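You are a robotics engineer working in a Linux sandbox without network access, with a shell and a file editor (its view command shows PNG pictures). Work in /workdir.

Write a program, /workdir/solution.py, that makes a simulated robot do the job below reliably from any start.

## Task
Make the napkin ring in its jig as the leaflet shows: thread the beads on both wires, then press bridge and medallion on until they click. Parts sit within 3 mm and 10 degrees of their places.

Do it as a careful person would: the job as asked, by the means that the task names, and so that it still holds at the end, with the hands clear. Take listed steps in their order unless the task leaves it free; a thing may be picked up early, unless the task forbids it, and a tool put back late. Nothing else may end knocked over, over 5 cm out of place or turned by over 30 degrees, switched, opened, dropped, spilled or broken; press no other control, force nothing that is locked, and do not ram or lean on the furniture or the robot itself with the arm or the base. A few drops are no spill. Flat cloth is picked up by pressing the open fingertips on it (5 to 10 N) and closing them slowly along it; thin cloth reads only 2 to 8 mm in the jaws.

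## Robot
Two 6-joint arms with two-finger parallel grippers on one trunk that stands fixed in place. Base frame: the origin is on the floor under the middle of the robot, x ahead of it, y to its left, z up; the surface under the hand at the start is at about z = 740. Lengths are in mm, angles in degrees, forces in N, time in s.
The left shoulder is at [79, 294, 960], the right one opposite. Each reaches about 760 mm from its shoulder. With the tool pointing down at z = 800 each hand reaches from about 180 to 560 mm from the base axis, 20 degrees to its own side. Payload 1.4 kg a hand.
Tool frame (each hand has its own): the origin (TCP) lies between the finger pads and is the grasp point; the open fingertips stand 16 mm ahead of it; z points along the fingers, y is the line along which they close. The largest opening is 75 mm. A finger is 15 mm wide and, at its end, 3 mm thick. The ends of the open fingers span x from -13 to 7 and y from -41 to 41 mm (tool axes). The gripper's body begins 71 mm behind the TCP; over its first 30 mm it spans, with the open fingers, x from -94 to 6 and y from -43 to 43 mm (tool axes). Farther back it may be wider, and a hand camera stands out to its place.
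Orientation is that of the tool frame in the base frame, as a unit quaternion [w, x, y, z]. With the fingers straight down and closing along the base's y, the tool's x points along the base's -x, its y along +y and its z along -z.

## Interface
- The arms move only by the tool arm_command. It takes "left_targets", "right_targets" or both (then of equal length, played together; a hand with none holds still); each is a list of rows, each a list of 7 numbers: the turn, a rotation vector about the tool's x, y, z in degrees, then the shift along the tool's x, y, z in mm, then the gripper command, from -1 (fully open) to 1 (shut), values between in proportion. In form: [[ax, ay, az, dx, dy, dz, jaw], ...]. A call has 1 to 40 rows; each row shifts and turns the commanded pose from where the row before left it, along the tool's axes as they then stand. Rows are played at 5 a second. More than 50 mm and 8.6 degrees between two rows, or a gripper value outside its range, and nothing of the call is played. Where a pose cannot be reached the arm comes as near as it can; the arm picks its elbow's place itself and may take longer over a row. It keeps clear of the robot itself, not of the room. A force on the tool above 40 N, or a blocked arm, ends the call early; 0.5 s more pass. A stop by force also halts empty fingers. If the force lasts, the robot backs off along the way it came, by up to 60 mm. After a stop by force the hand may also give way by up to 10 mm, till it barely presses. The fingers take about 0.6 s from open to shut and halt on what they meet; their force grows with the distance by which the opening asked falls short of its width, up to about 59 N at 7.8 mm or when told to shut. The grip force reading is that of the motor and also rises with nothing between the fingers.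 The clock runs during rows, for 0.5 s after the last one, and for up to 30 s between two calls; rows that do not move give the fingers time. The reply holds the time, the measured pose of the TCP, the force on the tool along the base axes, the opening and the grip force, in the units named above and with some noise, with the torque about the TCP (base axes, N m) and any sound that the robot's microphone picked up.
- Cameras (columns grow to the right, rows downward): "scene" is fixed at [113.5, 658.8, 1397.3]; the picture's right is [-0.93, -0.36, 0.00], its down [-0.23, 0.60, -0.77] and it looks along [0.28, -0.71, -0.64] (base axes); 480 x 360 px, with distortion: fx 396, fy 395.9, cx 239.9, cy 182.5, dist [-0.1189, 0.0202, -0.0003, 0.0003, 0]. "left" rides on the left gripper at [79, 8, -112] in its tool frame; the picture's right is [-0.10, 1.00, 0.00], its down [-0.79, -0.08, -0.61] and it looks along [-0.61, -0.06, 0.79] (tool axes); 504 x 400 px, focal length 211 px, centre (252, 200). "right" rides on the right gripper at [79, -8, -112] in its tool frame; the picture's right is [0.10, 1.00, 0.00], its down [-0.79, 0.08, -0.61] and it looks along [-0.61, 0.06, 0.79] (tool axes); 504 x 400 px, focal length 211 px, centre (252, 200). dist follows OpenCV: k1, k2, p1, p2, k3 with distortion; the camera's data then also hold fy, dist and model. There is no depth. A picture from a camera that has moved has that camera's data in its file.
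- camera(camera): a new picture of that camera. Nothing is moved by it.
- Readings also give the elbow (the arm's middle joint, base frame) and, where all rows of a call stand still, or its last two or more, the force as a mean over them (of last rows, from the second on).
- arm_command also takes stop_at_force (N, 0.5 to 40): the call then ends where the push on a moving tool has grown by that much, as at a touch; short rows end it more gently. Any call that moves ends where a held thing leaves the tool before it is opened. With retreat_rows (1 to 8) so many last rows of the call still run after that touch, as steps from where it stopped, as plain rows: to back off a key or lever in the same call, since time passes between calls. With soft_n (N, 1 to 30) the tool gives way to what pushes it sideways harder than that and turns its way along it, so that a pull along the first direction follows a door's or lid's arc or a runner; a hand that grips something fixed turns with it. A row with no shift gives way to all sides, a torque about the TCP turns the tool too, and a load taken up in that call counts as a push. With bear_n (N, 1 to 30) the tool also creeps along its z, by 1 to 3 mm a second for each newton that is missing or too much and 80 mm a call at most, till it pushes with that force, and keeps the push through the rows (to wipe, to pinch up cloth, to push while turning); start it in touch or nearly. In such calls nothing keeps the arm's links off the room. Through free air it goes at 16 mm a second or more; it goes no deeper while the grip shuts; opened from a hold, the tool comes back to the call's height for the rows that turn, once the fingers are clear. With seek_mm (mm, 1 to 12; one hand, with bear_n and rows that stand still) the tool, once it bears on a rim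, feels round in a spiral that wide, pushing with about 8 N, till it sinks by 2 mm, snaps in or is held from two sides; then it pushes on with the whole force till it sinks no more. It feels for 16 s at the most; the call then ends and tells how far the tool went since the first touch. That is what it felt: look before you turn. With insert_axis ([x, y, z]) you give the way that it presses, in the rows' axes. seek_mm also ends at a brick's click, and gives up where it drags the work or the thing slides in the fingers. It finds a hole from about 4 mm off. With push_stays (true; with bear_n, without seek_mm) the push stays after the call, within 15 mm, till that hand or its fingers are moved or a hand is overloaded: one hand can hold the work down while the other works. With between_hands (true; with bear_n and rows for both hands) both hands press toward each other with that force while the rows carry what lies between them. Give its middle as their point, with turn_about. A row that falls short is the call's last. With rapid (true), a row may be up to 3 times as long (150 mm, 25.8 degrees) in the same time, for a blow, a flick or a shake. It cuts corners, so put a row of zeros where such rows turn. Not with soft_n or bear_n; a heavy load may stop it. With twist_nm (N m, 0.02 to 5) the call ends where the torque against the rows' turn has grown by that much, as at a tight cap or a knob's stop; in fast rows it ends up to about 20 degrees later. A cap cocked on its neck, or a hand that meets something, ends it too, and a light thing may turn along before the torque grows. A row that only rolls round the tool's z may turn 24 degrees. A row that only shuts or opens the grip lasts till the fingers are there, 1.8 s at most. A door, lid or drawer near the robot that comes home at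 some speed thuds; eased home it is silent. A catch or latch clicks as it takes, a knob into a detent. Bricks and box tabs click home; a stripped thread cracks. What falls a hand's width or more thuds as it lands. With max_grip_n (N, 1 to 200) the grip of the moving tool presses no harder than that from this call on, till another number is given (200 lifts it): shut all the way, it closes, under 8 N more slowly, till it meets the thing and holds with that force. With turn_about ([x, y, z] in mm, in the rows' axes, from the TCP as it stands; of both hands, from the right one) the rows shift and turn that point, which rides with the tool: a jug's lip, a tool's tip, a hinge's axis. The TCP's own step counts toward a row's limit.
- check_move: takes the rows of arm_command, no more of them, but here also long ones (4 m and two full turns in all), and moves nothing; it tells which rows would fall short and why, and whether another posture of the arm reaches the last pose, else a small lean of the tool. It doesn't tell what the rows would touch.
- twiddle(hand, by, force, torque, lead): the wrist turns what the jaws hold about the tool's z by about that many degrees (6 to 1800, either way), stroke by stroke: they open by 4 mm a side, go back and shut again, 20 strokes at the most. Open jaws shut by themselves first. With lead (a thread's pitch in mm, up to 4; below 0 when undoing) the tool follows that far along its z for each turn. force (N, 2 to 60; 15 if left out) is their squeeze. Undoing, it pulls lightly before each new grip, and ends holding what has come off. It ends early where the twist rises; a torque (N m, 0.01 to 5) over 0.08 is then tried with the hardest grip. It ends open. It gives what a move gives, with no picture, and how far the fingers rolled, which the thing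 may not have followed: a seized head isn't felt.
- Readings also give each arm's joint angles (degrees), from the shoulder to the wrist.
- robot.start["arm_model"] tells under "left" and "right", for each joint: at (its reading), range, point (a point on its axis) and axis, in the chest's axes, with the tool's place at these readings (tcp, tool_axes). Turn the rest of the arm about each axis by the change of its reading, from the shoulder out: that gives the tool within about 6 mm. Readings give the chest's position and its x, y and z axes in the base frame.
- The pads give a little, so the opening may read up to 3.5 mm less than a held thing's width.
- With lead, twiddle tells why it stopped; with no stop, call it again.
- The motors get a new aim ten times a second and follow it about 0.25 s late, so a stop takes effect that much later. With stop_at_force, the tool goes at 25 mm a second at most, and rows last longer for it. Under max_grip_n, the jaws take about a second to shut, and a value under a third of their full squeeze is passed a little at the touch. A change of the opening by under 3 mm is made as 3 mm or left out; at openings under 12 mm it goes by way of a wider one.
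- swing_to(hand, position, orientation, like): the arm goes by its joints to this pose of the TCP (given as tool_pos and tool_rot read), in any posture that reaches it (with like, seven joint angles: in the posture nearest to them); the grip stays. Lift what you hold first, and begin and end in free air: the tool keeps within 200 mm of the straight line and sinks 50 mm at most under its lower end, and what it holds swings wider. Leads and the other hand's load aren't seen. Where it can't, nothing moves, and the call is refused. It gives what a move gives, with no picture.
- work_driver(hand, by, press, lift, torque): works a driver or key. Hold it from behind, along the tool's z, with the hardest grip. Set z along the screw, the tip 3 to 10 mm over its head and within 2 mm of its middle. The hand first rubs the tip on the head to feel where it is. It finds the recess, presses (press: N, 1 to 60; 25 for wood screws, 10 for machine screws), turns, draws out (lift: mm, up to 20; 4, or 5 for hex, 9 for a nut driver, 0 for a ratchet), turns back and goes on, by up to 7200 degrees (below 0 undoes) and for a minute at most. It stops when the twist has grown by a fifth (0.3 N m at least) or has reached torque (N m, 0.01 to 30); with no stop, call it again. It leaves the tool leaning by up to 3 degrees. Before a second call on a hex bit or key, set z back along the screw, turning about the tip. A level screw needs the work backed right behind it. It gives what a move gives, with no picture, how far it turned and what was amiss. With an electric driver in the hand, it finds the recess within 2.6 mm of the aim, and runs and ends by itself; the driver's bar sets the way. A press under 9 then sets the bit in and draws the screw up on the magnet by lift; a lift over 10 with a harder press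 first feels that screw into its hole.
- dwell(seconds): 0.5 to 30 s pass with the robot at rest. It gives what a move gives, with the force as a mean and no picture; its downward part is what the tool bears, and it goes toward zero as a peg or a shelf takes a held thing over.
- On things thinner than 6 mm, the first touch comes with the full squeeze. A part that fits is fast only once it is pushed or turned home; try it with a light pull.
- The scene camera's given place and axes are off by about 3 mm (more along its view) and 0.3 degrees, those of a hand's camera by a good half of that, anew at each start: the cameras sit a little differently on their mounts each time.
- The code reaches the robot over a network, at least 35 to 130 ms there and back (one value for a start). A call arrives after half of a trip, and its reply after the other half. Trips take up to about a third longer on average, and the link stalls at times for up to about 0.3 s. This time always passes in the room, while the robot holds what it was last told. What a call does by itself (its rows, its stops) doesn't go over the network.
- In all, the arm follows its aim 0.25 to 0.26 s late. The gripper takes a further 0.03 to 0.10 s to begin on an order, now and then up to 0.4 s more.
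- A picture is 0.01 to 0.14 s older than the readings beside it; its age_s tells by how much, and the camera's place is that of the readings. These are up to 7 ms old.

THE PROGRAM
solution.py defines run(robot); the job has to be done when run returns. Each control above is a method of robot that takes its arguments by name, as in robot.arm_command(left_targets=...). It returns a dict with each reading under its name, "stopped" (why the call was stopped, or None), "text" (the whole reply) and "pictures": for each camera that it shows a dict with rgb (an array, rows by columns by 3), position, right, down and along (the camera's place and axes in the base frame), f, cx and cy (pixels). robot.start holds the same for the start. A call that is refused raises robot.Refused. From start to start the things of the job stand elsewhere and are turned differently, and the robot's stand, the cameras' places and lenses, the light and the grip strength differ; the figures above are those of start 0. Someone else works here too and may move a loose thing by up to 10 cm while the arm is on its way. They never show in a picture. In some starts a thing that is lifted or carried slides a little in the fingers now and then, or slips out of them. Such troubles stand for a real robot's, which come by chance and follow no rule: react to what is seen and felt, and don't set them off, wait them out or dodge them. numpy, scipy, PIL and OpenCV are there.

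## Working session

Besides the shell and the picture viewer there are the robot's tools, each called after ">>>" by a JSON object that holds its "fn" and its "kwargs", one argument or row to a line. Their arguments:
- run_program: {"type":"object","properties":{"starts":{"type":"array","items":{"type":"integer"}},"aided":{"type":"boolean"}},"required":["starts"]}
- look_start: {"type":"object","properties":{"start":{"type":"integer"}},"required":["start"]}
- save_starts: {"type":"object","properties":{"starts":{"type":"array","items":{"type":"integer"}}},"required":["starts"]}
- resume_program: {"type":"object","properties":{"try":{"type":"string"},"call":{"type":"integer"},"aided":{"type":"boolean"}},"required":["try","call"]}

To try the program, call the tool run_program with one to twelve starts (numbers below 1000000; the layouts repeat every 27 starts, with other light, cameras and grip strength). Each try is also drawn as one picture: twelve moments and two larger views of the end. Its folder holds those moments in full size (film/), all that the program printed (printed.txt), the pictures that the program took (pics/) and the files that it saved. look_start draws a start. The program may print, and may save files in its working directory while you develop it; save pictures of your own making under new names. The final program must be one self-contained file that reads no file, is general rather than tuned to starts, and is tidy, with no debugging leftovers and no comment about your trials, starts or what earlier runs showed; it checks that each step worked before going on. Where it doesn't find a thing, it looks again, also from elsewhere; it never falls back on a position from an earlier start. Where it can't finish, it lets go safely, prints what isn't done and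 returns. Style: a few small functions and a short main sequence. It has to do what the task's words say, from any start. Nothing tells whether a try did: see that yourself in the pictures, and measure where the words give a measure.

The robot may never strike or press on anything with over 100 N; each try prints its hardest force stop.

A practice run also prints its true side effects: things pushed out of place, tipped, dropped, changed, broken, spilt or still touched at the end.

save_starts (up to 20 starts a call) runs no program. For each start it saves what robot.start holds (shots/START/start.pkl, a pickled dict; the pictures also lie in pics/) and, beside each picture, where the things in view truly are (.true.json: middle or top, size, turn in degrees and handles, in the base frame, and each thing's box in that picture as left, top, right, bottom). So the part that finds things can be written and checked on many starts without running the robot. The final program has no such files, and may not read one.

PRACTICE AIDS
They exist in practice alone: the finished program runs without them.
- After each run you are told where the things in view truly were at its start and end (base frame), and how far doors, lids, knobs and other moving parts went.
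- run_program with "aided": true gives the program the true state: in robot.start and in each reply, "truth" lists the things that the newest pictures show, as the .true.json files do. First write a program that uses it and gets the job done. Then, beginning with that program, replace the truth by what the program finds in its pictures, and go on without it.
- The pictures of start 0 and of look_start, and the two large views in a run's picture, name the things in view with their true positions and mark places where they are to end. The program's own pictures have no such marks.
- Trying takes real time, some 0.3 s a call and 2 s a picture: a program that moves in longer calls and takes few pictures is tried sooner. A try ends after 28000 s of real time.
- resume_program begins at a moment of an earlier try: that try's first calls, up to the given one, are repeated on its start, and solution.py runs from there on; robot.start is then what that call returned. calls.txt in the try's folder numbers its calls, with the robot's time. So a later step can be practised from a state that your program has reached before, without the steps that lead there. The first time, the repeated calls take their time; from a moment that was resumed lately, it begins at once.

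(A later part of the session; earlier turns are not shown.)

>>> {"fn": "run_program", "kwargs": {
  "starts": [1,2,3,10,12,13,22,25,26],
  "aided": true
}}

```text
start 1: the program ran to its end; ended at 37 s after 21 calls; force stops 0; side effects: none; picture: runs/008_start1/film.png
truly, at the start (base frame, mm): white bead middle [572.0, -111.0, 757.0], turned -135.0 degrees; white bead middle [586.0, 157.0, 757.0], turned -117.0 degrees; blue bead middle [516.0, -99.0, 757.0], turned 65.0 degrees; blue bead middle [445.0, 34.0, 747.0], turned 141.0 degrees; white bead middle [430.0, 81.0, 747.0], turned -119.0 degrees; white bead middle [600.0, 106.0, 747.0], turned 70.0 degrees; gold bead middle [349.0, -94.0, 745.0], turned -163.0 degrees; gold bead middle [608.0, -97.0, 755.0], turned 108.0 degrees; brass bridge middle [425.0, 136.0, 746.0], turned -176.0 degrees; jar medallion middle [351.0, -35.0, 746.0], turned -167.0 degrees; brass ring frame middle [525.0, 50.0, 785.0], turned -90.0 degrees; green bead middle [477.0, 176.0, 757.0], turned 180.0 degrees; drip pan middle [598.0, -315.0, 758.0], turned 180.0 degrees; green bead middle [573.0, 224.0, 757.0], turned 180.0 degrees
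truly, at the end (base frame, mm): white bead middle [572.0, -111.0, 757.0], turned -135.0 degrees; white bead middle [586.0, 157.0, 757.0], turned -117.0 degrees; blue bead middle [516.0, -99.0, 757.0], turned 65.0 degrees; blue bead middle [445.0, 34.0, 747.0], turned 141.0 degrees; white bead middle [430.0, 81.0, 747.0], turned -119.0 degrees; white bead middle [600.0, 106.0, 747.0], turned 70.0 degrees; gold bead middle [349.0, -94.0, 745.0], turned -163.0 degrees; gold bead middle [608.0, -97.0, 755.0], turned 108.0 degrees; brass bridge middle [425.0, 136.0, 746.0], turned -176.0 degrees; jar medallion middle [351.0, -35.0, 746.0], turned -167.0 degrees; green bead middle [477.0, 176.0, 757.0], turned 180.0 degrees; green bead middle [573.0, 224.0, 757.0], turned 180.0 degrees; drip pan middle [598.0, -315.0, 758.0], turned 180.0 degrees; drip pan middle [598.0, -400.0, 758.0], turned 180.0 degrees; small roof middle [620.0, 403.0, 762.0], turned -95.0 degrees; drip pan middle [598.0, -485.0, 758.0], turned 180.0 degrees

start 2: the program ran to its end; ended at 36 s after 20 calls; force stops 0; side effects: none; picture: runs/008_start2/film.png
truly, at the start (base frame, mm): white bead middle [334.0, 25.0, 747.0], turned 91.0 degrees; white bead middle [348.0, -40.0, 747.0], turned 116.0 degrees; blue bead middle [626.0, -114.0, 747.0], turned -81.0 degrees; blue bead middle [405.0, -126.0, 747.0], turned -38.0 degrees; white bead middle [481.0, 25.0, 747.0], turned 91.0 degrees; white bead middle [442.0, -12.0, 747.0], turned -170.0 degrees; gold bead middle [419.0, 32.0, 747.0], turned -120.0 degrees; gold bead middle [358.0, -97.0, 745.0], turned 142.0 degrees; brass bridge middle [623.0, -62.0, 746.0], turned 27.0 degrees; jar medallion middle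 [535.0, -189.0, 756.0], turned 104.0 degrees; green bead middle [477.0, 76.0, 757.0], turned 180.0 degrees; brass ring frame middle [525.0, -50.0, 785.0], turned -90.0 degrees; green bead middle [573.0, 124.0, 757.0], turned 180.0 degrees; small roof middle [620.0, 303.0, 762.0], turned -95.0 degrees
truly, at the end (base frame, mm): white bead middle [334.0, 25.0, 747.0], turned 91.0 degrees; white bead middle [348.0, -40.0, 747.0], turned 116.0 degrees; blue bead middle [626.0, -114.0, 747.0], turned -81.0 degrees; blue bead middle [405.0, -126.0, 747.0], turned -38.0 degrees; white bead middle [481.0, 25.0, 747.0], turned 91.0 degrees; white bead middle [442.0, -12.0, 747.0], turned -170.0 degrees; gold bead middle [419.0, 32.0, 747.0], turned -120.0 degrees; gold bead middle [358.0, -97.0, 745.0], turned 142.0 degrees; brass bridge middle [623.0, -62.0, 746.0], turned 27.0 degrees; jar medallion middle [535.0, -189.0, 756.0], turned 104.0 degrees; drip pan middle [598.0, -415.0, 758.0], turned 180.0 degrees; green bead middle [477.0, 76.0, 757.0], turned 180.0 degrees; small roof middle [620.0, 303.0, 762.0], turned -95.0 degrees; drip pan middle [598.0, -500.0, 758.0], turned 180.0 degrees; green bead middle [573.0, 124.0, 757.0], turned 180.0 degrees; brass ring frame middle [525.0, -50.0, 785.0], turned -90.0 degrees

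start 3: the program ran to its end; ended at 37 s after 22 calls; force stops 0; side effects: none; picture: runs/008_start3/film.png
truly, at the start (base frame, mm): white bead middle [482.0, 257.0, 757.0], turned 92.0 degrees; white bead middle [608.0, 130.0, 747.0], turned 32.0 degrees; blue bead middle [532.0, 189.0, 748.0], turned -167.0 degrees; blue bead middle [330.0, -4.0, 747.0], turned 146.0 degrees; white bead middle [324.0, 186.0, 747.0], turned -37.0 degrees; white bead middle [550.0, 124.0, 747.0], turned -48.0 degrees; gold bead middle [374.0, 177.0, 745.0], turned -71.0 degrees; gold bead middle [404.0, 63.0, 745.0], turned 143.0 degrees; brass bridge middle [324.0, 69.0, 746.0], turned 48.0 degrees; jar medallion middle [564.0, -90.0, 755.0], turned -56.0 degrees; green bead middle [427.0, 226.0, 757.0], turned 180.0 degrees; green bead middle [523.0, 274.0, 757.0], turned 180.0 degrees; brass ring frame middle [475.0, 100.0, 785.0], turned -90.0 degrees; small roof middle [570.0, 453.0, 762.0], turned -95.0 degrees; drip pan middle [548.0, -265.0, 758.0], turned 180.0 degrees; upper storey middle [685.0, 464.0, 765.0], turned -98.0 degrees
truly, at the end (base frame, mm): white bead middle [482.0, 257.0, 757.0], turned 92.0 degrees; white bead middle [608.0, 130.0, 747.0], turned 32.0 degrees; blue bead middle [532.0, 189.0, 748.0], turned -167.0 degrees; blue bead middle [330.0, -4.0, 747.0], turned 146.0 degrees; white bead middle [324.0, 186.0, 747.0], turned -37.0 degrees; white bead middle [550.0, 124.0, 747.0], turned -48.0 degrees; gold bead middle [374.0, 177.0, 745.0], turned -71.0 degrees; gold bead middle [404.0, 63.0, 745.0], turned 143.0 degrees; brass bridge middle [324.0, 69.0, 746.0], turned 48.0 degrees; jar medallion middle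 [564.0, -90.0, 755.0], turned -56.0 degrees; green bead middle [427.0, 226.0, 757.0], turned 180.0 degrees; green bead middle [523.0, 274.0, 757.0], turned 180.0 degrees; drip pan middle [548.0, -350.0, 758.0], turned 180.0 degrees; drip pan middle [548.0, -265.0, 758.0], turned 180.0 degrees; drip pan middle [548.0, -435.0, 758.0], turned 180.0 degrees; brass ring frame middle [475.0, 100.0, 785.0], turned -90.0 degrees

start 10: the program ran to its end; ended at 36 s after 20 calls; force stops 0; side effects: none; picture: runs/008_start10/film.png
truly, at the start (base frame, mm): white bead middle [596.0, 123.0, 747.0], turned 64.0 degrees; white bead middle [347.0, -104.0, 747.0], turned -155.0 degrees; blue bead middle [363.0, -3.0, 747.0], turned -158.0 degrees; blue bead middle [409.0, 62.0, 747.0], turned 172.0 degrees; white bead middle [353.0, -65.0, 747.0], turned 166.0 degrees; white bead middle [555.0, -4.0, 747.0], turned 178.0 degrees; gold bead middle [369.0, 49.0, 745.0], turned 158.0 degrees; gold bead middle [611.0, 39.0, 745.0], turned -93.0 degrees; brass bridge middle [548.0, 65.0, 746.0], turned 31.0 degrees; jar medallion middle [582.0, -119.0, 747.0], turned -166.0 degrees; brass ring frame middle [475.0, 50.0, 785.0], turned -90.0 degrees; green bead middle [427.0, 176.0, 757.0], turned 180.0 degrees; green bead middle [523.0, 224.0, 757.0], turned 180.0 degrees; drip pan middle [548.0, -315.0, 758.0], turned 180.0 degrees; candle cup middle [632.0, -315.0, 770.0], turned 180.0 degrees; drip pan middle [548.0, -400.0, 758.0], turned 180.0 degrees
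truly, at the end (base frame, mm): white bead middle [596.0, 123.0, 747.0], turned 64.0 degrees; white bead middle [347.0, -104.0, 747.0], turned -155.0 degrees; blue bead middle [363.0, -3.0, 747.0], turned -158.0 degrees; blue bead middle [409.0, 62.0, 747.0], turned 172.0 degrees; white bead middle [353.0, -65.0, 747.0], turned 166.0 degrees; white bead middle [555.0, -4.0, 747.0], turned 178.0 degrees; gold bead middle [369.0, 49.0, 745.0], turned 158.0 degrees; gold bead middle [611.0, 39.0, 745.0], turned -93.0 degrees; brass bridge middle [548.0, 65.0, 746.0], turned 31.0 degrees; jar medallion middle [582.0, -119.0, 747.0], turned -166.0 degrees; green bead middle [523.0, 224.0, 757.0], turned 180.0 degrees; drip pan middle [548.0, -315.0, 758.0], turned 180.0 degrees; drip pan middle [548.0, -400.0, 758.0], turned 180.0 degrees; small roof middle [570.0, 403.0, 762.0], turned -95.0 degrees; drip pan middle [548.0, -485.0, 758.0], turned 180.0 degrees; candle cup middle [632.0, -315.0, 770.0], turned 180.0 degrees

start 12: the program ran to its end; ended at 41 s after 25 calls; force stops 0; side effects: none; picture: runs/008_start12/film.png
truly, at the start (base frame, mm): white bead middle [635.0, 177.0, 757.0], turned 95.0 degrees; white bead middle [667.0, 108.0, 747.0], turned 122.0 degrees; blue bead middle [398.0, 31.0, 747.0], turned 99.0 degrees; blue bead middle [567.0, 217.0, 757.0], turned -107.0 degrees; white bead middle [465.0, -119.0, 747.0], turned -30.0 degrees; white bead middle [637.0, 49.0, 747.0], turned -29.0 degrees; gold bead middle [504.0, 112.0, 745.0], turned -32.0 degrees; gold bead middle [455.0, 76.0, 745.0], turned -86.0 degrees; brass bridge middle [409.0, 126.0, 746.0], turned -18.0 degrees; jar medallion middle [466.0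, -5.0, 746.0], turned -70.0 degrees; green bead middle [527.0, 176.0, 757.0], turned 180.0 degrees; brass ring frame middle [575.0, 50.0, 785.0], turned -90.0 degrees; green bead middle [623.0, 224.0, 757.0], turned 180.0 degrees; drip pan middle [648.0, -315.0, 758.0], turned 180.0 degrees
truly, at the end (base frame, mm): white bead middle [635.0, 177.0, 757.0], turned 95.0 degrees; white bead middle [667.0, 108.0, 747.0], turned 122.0 degrees; blue bead middle [398.0, 31.0, 747.0], turned 99.0 degrees; blue bead middle [567.0, 217.0, 757.0], turned -107.0 degrees; white bead middle [465.0, -119.0, 747.0], turned -30.0 degrees; white bead middle [637.0, 49.0, 747.0], turned -29.0 degrees; gold bead middle [504.0, 112.0, 745.0], turned -32.0 degrees; gold bead middle [455.0, 76.0, 745.0], turned -86.0 degrees; brass bridge middle [409.0, 126.0, 746.0], turned -18.0 degrees; jar medallion middle [466.0, -5.0, 746.0], turned -70.0 degrees; green bead middle [527.0, 176.0, 757.0], turned 180.0 degrees; green bead middle [623.0, 224.0, 757.0], turned 180.0 degrees; drip pan middle [648.0, -315.0, 758.0], turned 180.0 degrees; drip pan middle [648.0, -400.0, 758.0], turned 180.0 degrees; small roof middle [670.0, 403.0, 762.0], turned -95.0 degrees; brass ring frame middle [575.0, 50.0, 785.0], turned -90.0 degrees

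start 13: the program ran to its end; ended at 34 s after 22 calls; force stops 0; side effects: none; picture: runs/008_start13/film.png
truly, at the start (base frame, mm): white bead middle [397.0, 38.0, 747.0], turned -63.0 degrees; white bead middle [411.0, -32.0, 747.0], turned -134.0 degrees; blue bead middle [489.0, -217.0, 757.0], turned 96.0 degrees; blue bead middle [336.0, -75.0, 747.0], turned -142.0 degrees; white bead middle [543.0, -85.0, 747.0], turned -81.0 degrees; white bead middle [591.0, -102.0, 747.0], turned -87.0 degrees; gold bead middle [468.0, -169.0, 755.0], turned -100.0 degrees; gold bead middle [535.0, -135.0, 747.0], turned 139.0 degrees; brass bridge middle [356.0, -235.0, 748.0], turned 77.0 degrees; jar medallion middle [306.0, 63.0, 746.0], turned -96.0 degrees; small roof middle [570.0, 303.0, 762.0], turned -95.0 degrees; large roof middle [590.0, 475.0, 767.0], turned -86.0 degrees; brass ring frame middle [475.0, -50.0, 785.0], turned -90.0 degrees; drip pan middle [548.0, -415.0, 758.0], turned 180.0 degrees; green bead middle [427.0, 76.0, 757.0], turned 180.0 degrees; green bead middle [523.0, 124.0, 757.0], turned 180.0 degrees
truly, at the end (base frame, mm): white bead middle [397.0, 38.0, 747.0], turned -63.0 degrees; white bead middle [411.0, -32.0, 747.0], turned -134.0 degrees; blue bead middle [489.0, -217.0, 757.0], turned 96.0 degrees; blue bead middle [336.0, -75.0, 747.0], turned -142.0 degrees; white bead middle [543.0, -85.0, 747.0], turned -81.0 degrees; white bead middle [591.0, -102.0, 747.0], turned -87.0 degrees; gold bead middle [468.0, -169.0, 755.0], turned -100.0 degrees; gold bead middle [535.0, -135.0, 747.0], turned 139.0 degrees; brass bridge middle [356.0, -235.0, 748.0], turned 77.0 degrees; jar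 medallion middle [306.0, 63.0, 746.0], turned -96.0 degrees; drip pan middle [548.0, -415.0, 758.0], turned 180.0 degrees; small roof middle [570.0, 303.0, 762.0], turned -95.0 degrees; green bead middle [427.0, 76.0, 757.0], turned 180.0 degrees; drip pan middle [548.0, -500.0, 758.0], turned 180.0 degrees; green bead middle [523.0, 124.0, 757.0], turned 180.0 degrees; large roof middle [590.0, 475.0, 767.0], turned -86.0 degrees

start 22: the program ran to its end; ended at 38 s after 21 calls; force stops 0; side effects: none; picture: runs/008_start22/film.png
truly, at the start (base frame, mm): white bead middle [595.0, -104.0, 747.0], turned -94.0 degrees; white bead middle [565.0, -180.0, 747.0], turned 151.0 degrees; blue bead middle [539.0, -82.0, 747.0], turned 147.0 degrees; blue bead middle [378.0, -208.0, 747.0], turned 105.0 degrees; white bead middle [470.0, 82.0, 757.0], turned 119.0 degrees; white bead middle [400.0, -68.0, 747.0], turned 92.0 degrees; gold bead middle [481.0, 45.0, 755.0], turned -178.0 degrees; gold bead middle [415.0, -155.0, 745.0], turned 46.0 degrees; brass bridge middle [283.0, -45.0, 746.0], turned -128.0 degrees; jar medallion middle [332.0, -136.0, 746.0], turned 116.0 degrees; green bead middle [427.0, 26.0, 757.0], turned 180.0 degrees; brass ring frame middle [475.0, -100.0, 785.0], turned -90.0 degrees; green bead middle [523.0, 74.0, 757.0], turned 180.0 degrees; drip pan middle [548.0, -465.0, 758.0], turned 180.0 degrees; small roof middle [570.0, 253.0, 762.0], turned -95.0 degrees; candle cup middle [632.0, -465.0, 770.0], turned 180.0 degrees
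truly, at the end (base frame, mm): white bead middle [595.0, -104.0, 747.0], turned -94.0 degrees; white bead middle [565.0, -180.0, 747.0], turned 151.0 degrees; blue bead middle [539.0, -82.0, 747.0], turned 147.0 degrees; blue bead middle [378.0, -208.0, 747.0], turned 105.0 degrees; white bead middle [470.0, 82.0, 757.0], turned 119.0 degrees; white bead middle [400.0, -68.0, 747.0], turned 92.0 degrees; gold bead middle [481.0, 45.0, 755.0], turned -178.0 degrees; gold bead middle [415.0, -155.0, 745.0], turned 46.0 degrees; brass bridge middle [283.0, -45.0, 746.0], turned -128.0 degrees; jar medallion middle [332.0, -136.0, 746.0], turned 116.0 degrees; small roof middle [570.0, 253.0, 762.0], turned -95.0 degrees; brass ring frame middle [475.0, -100.0, 785.0], turned -90.0 degrees; large roof middle [590.0, 425.0, 767.0], turned -86.0 degrees; green bead middle [427.0, 26.0, 757.0], turned 180.0 degrees; drip pan middle [548.0, -550.0, 758.0], turned 180.0 degrees; green bead middle [523.0, 74.0, 757.0], turned 180.0 degrees

start 25: the program ran to its end; ended at 35 s after 20 calls; force stops 0; side effects: none; picture: runs/008_start25/film.png
truly, at the start (base frame, mm): white bead middle [570.0, -93.0, 757.0], turned -142.0 degrees; white bead middle [520.0, -68.0, 757.0], turned 124.0 degrees; blue bead middle [461.0, -12.0, 747.0], turned 26.0 degrees; blue bead middle [615.0, 81.0, 747.0], turned -5.0 degrees; white bead middle [398.0, -16.0, 747.0], turned -123.0 degrees; white bead middle [631.0, 38.0, 747.0], turned -22.0 degrees; gold bead middle [436.0, 129.0, 745.0], turned 43.0 degrees; gold bead middle [465.0, 46.0, 745.0], turned -10.0 degrees; brass bridge middle [378.0, 55.0, 746.0], turned 122.0 degrees; jar medallion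 middle [664.0, -128.0, 746.0], turned -85.0 degrees; green bead middle [477.0, 176.0, 757.0], turned 180.0 degrees; brass ring frame middle [525.0, 50.0, 785.0], turned -90.0 degrees; green bead middle [573.0, 224.0, 757.0], turned 180.0 degrees; drip pan middle [598.0, -485.0, 758.0], turned 180.0 degrees; drip pan middle [598.0, -400.0, 758.0], turned 180.0 degrees; small roof middle [620.0, 403.0, 762.0], turned -95.0 degrees
truly, at the end (base frame, mm): white bead middle [570.0, -93.0, 757.0], turned -142.0 degrees; white bead middle [520.0, -68.0, 757.0], turned 124.0 degrees; blue bead middle [461.0, -12.0, 747.0], turned 26.0 degrees; blue bead middle [615.0, 81.0, 747.0], turned -5.0 degrees; white bead middle [398.0, -16.0, 747.0], turned -123.0 degrees; white bead middle [631.0, 38.0, 747.0], turned -22.0 degrees; gold bead middle [436.0, 129.0, 745.0], turned 43.0 degrees; gold bead middle [465.0, 46.0, 745.0], turned -10.0 degrees; brass bridge middle [378.0, 55.0, 746.0], turned 122.0 degrees; jar medallion middle [664.0, -128.0, 746.0], turned -85.0 degrees; green bead middle [477.0, 176.0, 757.0], turned 180.0 degrees; green bead middle [573.0, 224.0, 757.0], turned 180.0 degrees; drip pan middle [598.0, -315.0, 758.0], turned 180.0 degrees; drip pan middle [598.0, -400.0, 758.0], turned 180.0 degrees; small roof middle [620.0, 403.0, 762.0], turned -95.0 degrees; drip pan middle [598.0, -485.0, 758.0], turned 180.0 degrees

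start 26: the program ran to its end; ended at 37 s after 23 calls; force stops 0; side effects: none; picture: runs/008_start26/film.png
truly, at the start (base frame, mm): white bead middle [477.0, 70.0, 747.0], turned 22.0 degrees; white bead middle [391.0, 74.0, 747.0], turned -27.0 degrees; blue bead middle [343.0, 11.0, 747.0], turned 130.0 degrees; blue bead middle [415.0, -34.0, 747.0], turned -61.0 degrees; white bead middle [579.0, -88.0, 747.0], turned 152.0 degrees; white bead middle [301.0, 4.0, 747.0], turned -95.0 degrees; gold bead middle [532.0, -109.0, 755.0], turned 88.0 degrees; gold bead middle [405.0, 18.0, 745.0], turned -3.0 degrees; brass bridge middle [400.0, -176.0, 756.0], turned -70.0 degrees; jar medallion middle [576.0, -7.0, 746.0], turned -44.0 degrees; brass ring frame middle [475.0, 0.0, 785.0], turned -90.0 degrees; drip pan middle [548.0, -365.0, 758.0], turned -180.0 degrees; small roof middle [570.0, 353.0, 762.0], turned -95.0 degrees; drip pan middle [548.0, -450.0, 758.0], turned -180.0 degrees; large roof middle [590.0, 525.0, 767.0], turned -86.0 degrees; candle cup middle [632.0, -365.0, 770.0], turned -180.0 degrees
truly, at the end (base frame, mm): white bead middle [477.0, 70.0, 747.0], turned 22.0 degrees; white bead middle [391.0, 74.0, 747.0], turned -27.0 degrees; blue bead middle [343.0, 11.0, 747.0], turned 130.0 degrees; blue bead middle [415.0, -34.0, 747.0], turned -61.0 degrees; white bead middle [579.0, -88.0, 747.0], turned 152.0 degrees; white bead middle [301.0, 4.0, 747.0], turned -95.0 degrees; gold bead middle [532.0, -109.0, 755.0], turned 88.0 degrees; gold bead middle [405.0, 18.0, 745.0], turned -3.0 degrees; brass bridge middle [400.0, -176.0, 756.0], turned -70.0 degrees; jar medallion middle [576.0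, -7.0, 746.0], turned -44.0 degrees; green bead middle [427.0, 126.0, 757.0], turned -180.0 degrees; drip pan middle [548.0, -365.0, 758.0], turned -180.0 degrees; green bead middle [523.0, 174.0, 757.0], turned -180.0 degrees; small roof middle [570.0, 353.0, 762.0], turned -95.0 degrees; drip pan middle [548.0, -450.0, 758.0], turned -180.0 degrees; candle cup middle [632.0, -365.0, 770.0], turned -180.0 degrees
```

```bash
cd /workdir && ls -la . src dev runs && cat src/10_head.py src/20_kin.py dev/tail_log.py
```

```text
.:
total 48
drwxr-xr-x  9 agent agent 4096 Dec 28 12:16 .
drwxr-xr-x 22 root  root  4096 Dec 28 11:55 ..
drwxr-xr-x  2 agent agent 4096 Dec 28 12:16 dev
drwxr-xr-x  2 agent agent 4096 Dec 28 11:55 pics
drwxr-xr-x 18 agent agent 4096 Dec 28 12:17 runs
drwxr-xr-x 29 agent agent 4096 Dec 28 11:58 shots
-rw-r--r--  1 agent agent 5475 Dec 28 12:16 solution.py
drwxr-xr-x  2 agent agent 4096 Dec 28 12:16 src
drwxr-xr-x  3 agent agent 4096 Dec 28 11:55 start0
drwxr-xr-x  2 agent agent 4096 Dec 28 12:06 v

dev:
total 70480
drwxr-xr-x 2 agent agent     4096 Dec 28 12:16 .
drwxr-xr-x 9 agent agent     4096 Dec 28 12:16 ..
-rw-r--r-- 1 agent agent 72098706 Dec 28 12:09 E.pkl
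-rw-r--r-- 1 agent agent     3539 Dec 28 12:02 base.py
lrwxrwxrwx 1 agent agent        1 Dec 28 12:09 dev -> .
-rw-r--r-- 1 agent agent     3466 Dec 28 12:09 edge.py
lrwxrwxrwx 1 agent agent        7 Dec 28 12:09 runs -> ../runs
-rw-r--r-- 1 agent agent     1084 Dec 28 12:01 t1.py
-rw-r--r-- 1 agent agent     2335 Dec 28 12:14 t10.py
-rw-r--r-- 1 agent agent     1977 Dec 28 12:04 t2.py
-rw-r--r-- 1 agent agent     2129 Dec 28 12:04 t2b.py
-rw-r--r-- 1 agent agent      782 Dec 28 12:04 t3.py
-rw-r--r-- 1 agent agent      927 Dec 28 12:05 t4.py
-rw-r--r-- 1 agent agent      667 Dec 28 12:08 t5.py
-rw-r--r-- 1 agent agent     1283 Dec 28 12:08 t6.py
-rw-r--r-- 1 agent agent     2440 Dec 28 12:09 t7.py
-rw-r--r-- 1 agent agent     1835 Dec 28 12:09 t8.py
-rw-r--r-- 1 agent agent      572 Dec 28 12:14 t9.py
-rw-r--r-- 1 agent agent     1340 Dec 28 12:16 tail_log.py
lrwxrwxrwx 1 agent agent        4 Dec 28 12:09 v -> ../v
-rw-r--r-- 1 agent agent      764 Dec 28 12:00 view.py

runs:
total 72
drwxr-xr-x 18 agent agent 4096 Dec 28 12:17 .
drwxr-xr-x  9 agent agent 4096 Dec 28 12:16 ..
drwxr-xr-x  3 agent agent 4096 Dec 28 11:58 003_start1
drwxr-xr-x  4 agent agent 4096 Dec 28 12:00 004_start0
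drwxr-xr-x  4 agent agent 4096 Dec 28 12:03 005_start0
drwxr-xr-x  4 agent agent 4096 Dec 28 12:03 005_start11
drwxr-xr-x  4 agent agent 4096 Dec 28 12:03 005_start7
drwxr-xr-x  4 agent agent 4096 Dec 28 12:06 006_start0
drwxr-xr-x  4 agent agent 4096 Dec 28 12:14 007_start0
drwxr-xr-x  4 agent agent 4096 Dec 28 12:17 008_start1
drwxr-xr-x  4 agent agent 4096 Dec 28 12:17 008_start10
drwxr-xr-x  4 agent agent 4096 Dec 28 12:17 008_start12
drwxr-xr-x  4 agent agent 4096 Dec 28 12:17 008_start13
drwxr-xr-x  4 agent agent 4096 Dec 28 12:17 008_start2
drwxr-xr-x  4 agent agent 4096 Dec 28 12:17 008_start22
drwxr-xr-x  4 agent agent 4096 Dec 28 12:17 008_start25
drwxr-xr-x  4 agent agent 4096 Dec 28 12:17 008_start26
drwxr-xr-x  4 agent agent 4096 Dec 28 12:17 008_start3

src:
total 16
drwxr-xr-x 2 agent agent 4096 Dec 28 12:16 .
drwxr-xr-x 9 agent agent 4096 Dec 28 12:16 ..
-rw-r--r-- 1 agent agent 2333 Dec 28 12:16 10_head.py
-rw-r--r-- 1 agent agent 1588 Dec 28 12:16 20_kin.py
"""Make the napkin ring: thread the beads, then press the bridge and the medallion on.

All places are in the jig's frame (origin on the table under the jig's middle, y along
the ring's frame, z up; mm and degrees). Each arm learns its own errors from every
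picture in which it sees the jig, so that its true place is known in that frame.
"""
import itertools

import cv2
import numpy as np
from numpy.linalg import inv, norm
from scipy.spatial.transform import Rotation

TABLE_Z = 740.0
JIG = (-30.0, 30.0, -60.0, 60.0, 16.0)  # boxes: x from, x to, y from, y to, height
BOARDS = [(-118.0, 118.0, 102.3, 198.2, 10.0), (-84.9, 84.9, -198.2, -102.7, 10.0)]
BOARD_CHAMFER = 1.7
WIRE_Y = (30.0, -30.0)
WIRE_TOP = 79.0
UP = np.array([0.0, 0.0, 1.0])


class Trouble(Exception):
    """A step did not work out."""


# ---------------------------------------------------------------- poses

def pose(position=(0, 0, 0), rotation=np.eye(3)):
    result = np.eye(4)
    result[:3, :3], result[:3, 3] = rotation, position
    return result


def shift(x=0.0, y=0.0, z=0.0):
    return pose((x, y, z))


def turn(axis, degrees):
    i, j = {"x": (1, 2), "y": (2, 0), "z": (0, 1)}[axis]
    c, s = np.cos(np.radians(degrees)), np.sin(np.radians(degrees))
    result = np.eye(4)
    result[i, i], result[i, j], result[j, i], result[j, j] = c, -s, s, c
    return result


def apply(frame, points):
    return np.asarray(points) @ frame[:3, :3].T + frame[:3, 3]


def motion(step, centre=(0, 0, 0)):
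    """The motion that turns by step[3:] about centre and shifts by step[:3]."""
    rotation = Rotation.from_rotvec(step[3:], degrees=True).as_matrix()
    return pose(step[:3] + (centre - rotation @ centre), rotation)


def step_of(frame, centre=(0, 0, 0)):
    turned = Rotation.from_matrix(frame[:3, :3]).as_rotvec(degrees=True)
    return np.r_[apply(frame, centre) - centre, turned]


def unit(vectors):
    return vectors / (norm(vectors, axis=-1, keepdims=True) + 1e-12)


def angle(a, b):
    return np.degrees(np.arccos(np.clip(unit(a) @ unit(b), -1, 1)))


def heading(vector):
    return np.degrees(np.arctan2(vector[1], vector[0]))


def pointing(yaw, pitch, lean=0.0):
    """A tool that points down, swung forward by pitch and sideways by lean."""
    return turn("z", yaw) @ turn("y", -pitch) @ turn("x", lean) @ turn("y", 180)


# ---------------------------------------------------------------- the arms' kinematics

SHOULDER, UPPER_ARM, FOREARM, WRIST, ELBOW_BEND = 20.0, 264.0, 252.25, 74.0, 13.76
WRIST_IN_TOOL = np.array([-44.0, 0.0, -166.3])
JOINT_LOW = np.array([-140.0, -80.0, 27.0, -85.0, -84.0, -115.0])
JOINT_HIGH = np.array([140.0, 113.0, 168.0, 85.0, 84.0, 115.0])


def links(q):
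    """Shoulder, elbow, both wrist joints and tool, from the foot of the arm."""
    shoulder = turn("z", q[0]) @ shift(x=SHOULDER) @ turn("y", q[1])
    elbow = shoulder @ shift(z=UPPER_ARM) @ turn("y", q[2] - ELBOW_BEND)
    wrist = elbow @ shift(z=FOREARM) @ turn("y", q[3] + ELBOW_BEND)
    hand = wrist @ shift(z=WRIST) @ turn("x", q[4]) @ turn("z", q[5])
    return [shoulder, elbow, wrist, hand, hand @ shift(*-WRIST_IN_TOOL)]


def solve_joints(tool):
    """The joints that put the tool there, or None if it is too far."""
    hand = apply(tool, WRIST_IN_TOOL)
    m = turn("z", -heading(hand)) @ tool
    pitch = np.arctan2(m[0, 2], m[2, 2]) % (2 * np.pi)
    out = norm(hand[:2]) - SHOULDER - WRIST * np.sin(pitch)
    up = hand[2] - WRIST * np.cos(pitch)
    c = (out ** 2 + up ** 2 - UPPER_ARM ** 2 - FOREARM ** 2) / (2 * UPPER_ARM * FOREARM)
    if abs(c) > 1:
        return None
    bend = np.arccos(c)
    lift = np.arctan2(out, up) - np.arctan2(FOREARM * np.sin(bend), UPPER_ARM + FOREARM * c)
    q = np.degrees([0, lift, bend, pitch - lift - bend, -np.arcsin(np.clip(m[1, 2], -1, 1)),
                    np.arctan2(m[1, 0], m[1, 1])])
    return q + [heading(hand), 0, ELBOW_BEND, -ELBOW_BEND, 0, 0]




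# ================= dev only
import pickle, traceback, builtins, time as _time
np.set_printoptions(precision=2, suppress=True, linewidth=220)
_LOG = []
_TXT = []
def note(*a):
    _TXT.append('[%d/%d] ' % (_N[0], _N[1]) + ' '.join(str(x) for x in a))
_N = [0, 0]
class Proxy:
    def __init__(s, robot):
        s._r = robot; s.start = robot.start; s.Refused = robot.Refused; s.truth = robot.start.get('truth')
        _LOG.append(('start', {}, {k: v for k, v in robot.start.items()}))
    def __getattr__(s, name):
        f = getattr(s._r, name)
        def call(**k):
            r = f(**k); d = {a: b for a, b in r.items() if a != 'pictures'}
            _N[1] += 1
            if name == 'camera':
                d['pictures'] = {c: {a: b for a, b in p.items() if a != 'rgb'} for c, p in r['pictures'].items()}; s.truth = r.get('truth')
            else:
                _N[0] += 1
                if r.get('stopped') or 'sound' in r['text']: note(name, 'STOP', r.get('stopped'), [l for l in r['text'].split('\n') if 'sound' in l])
            _LOG.append((name, k, d)); return r
        return call
def run(robot):
    try: main(Proxy(robot))
    except Exception: note(traceback.format_exc()); print(traceback.format_exc()[-600:])
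    pickle.dump(_LOG, open('log.pkl', 'wb')); open('notes.txt', 'w').write('\n'.join(_TXT) + '\n')
```

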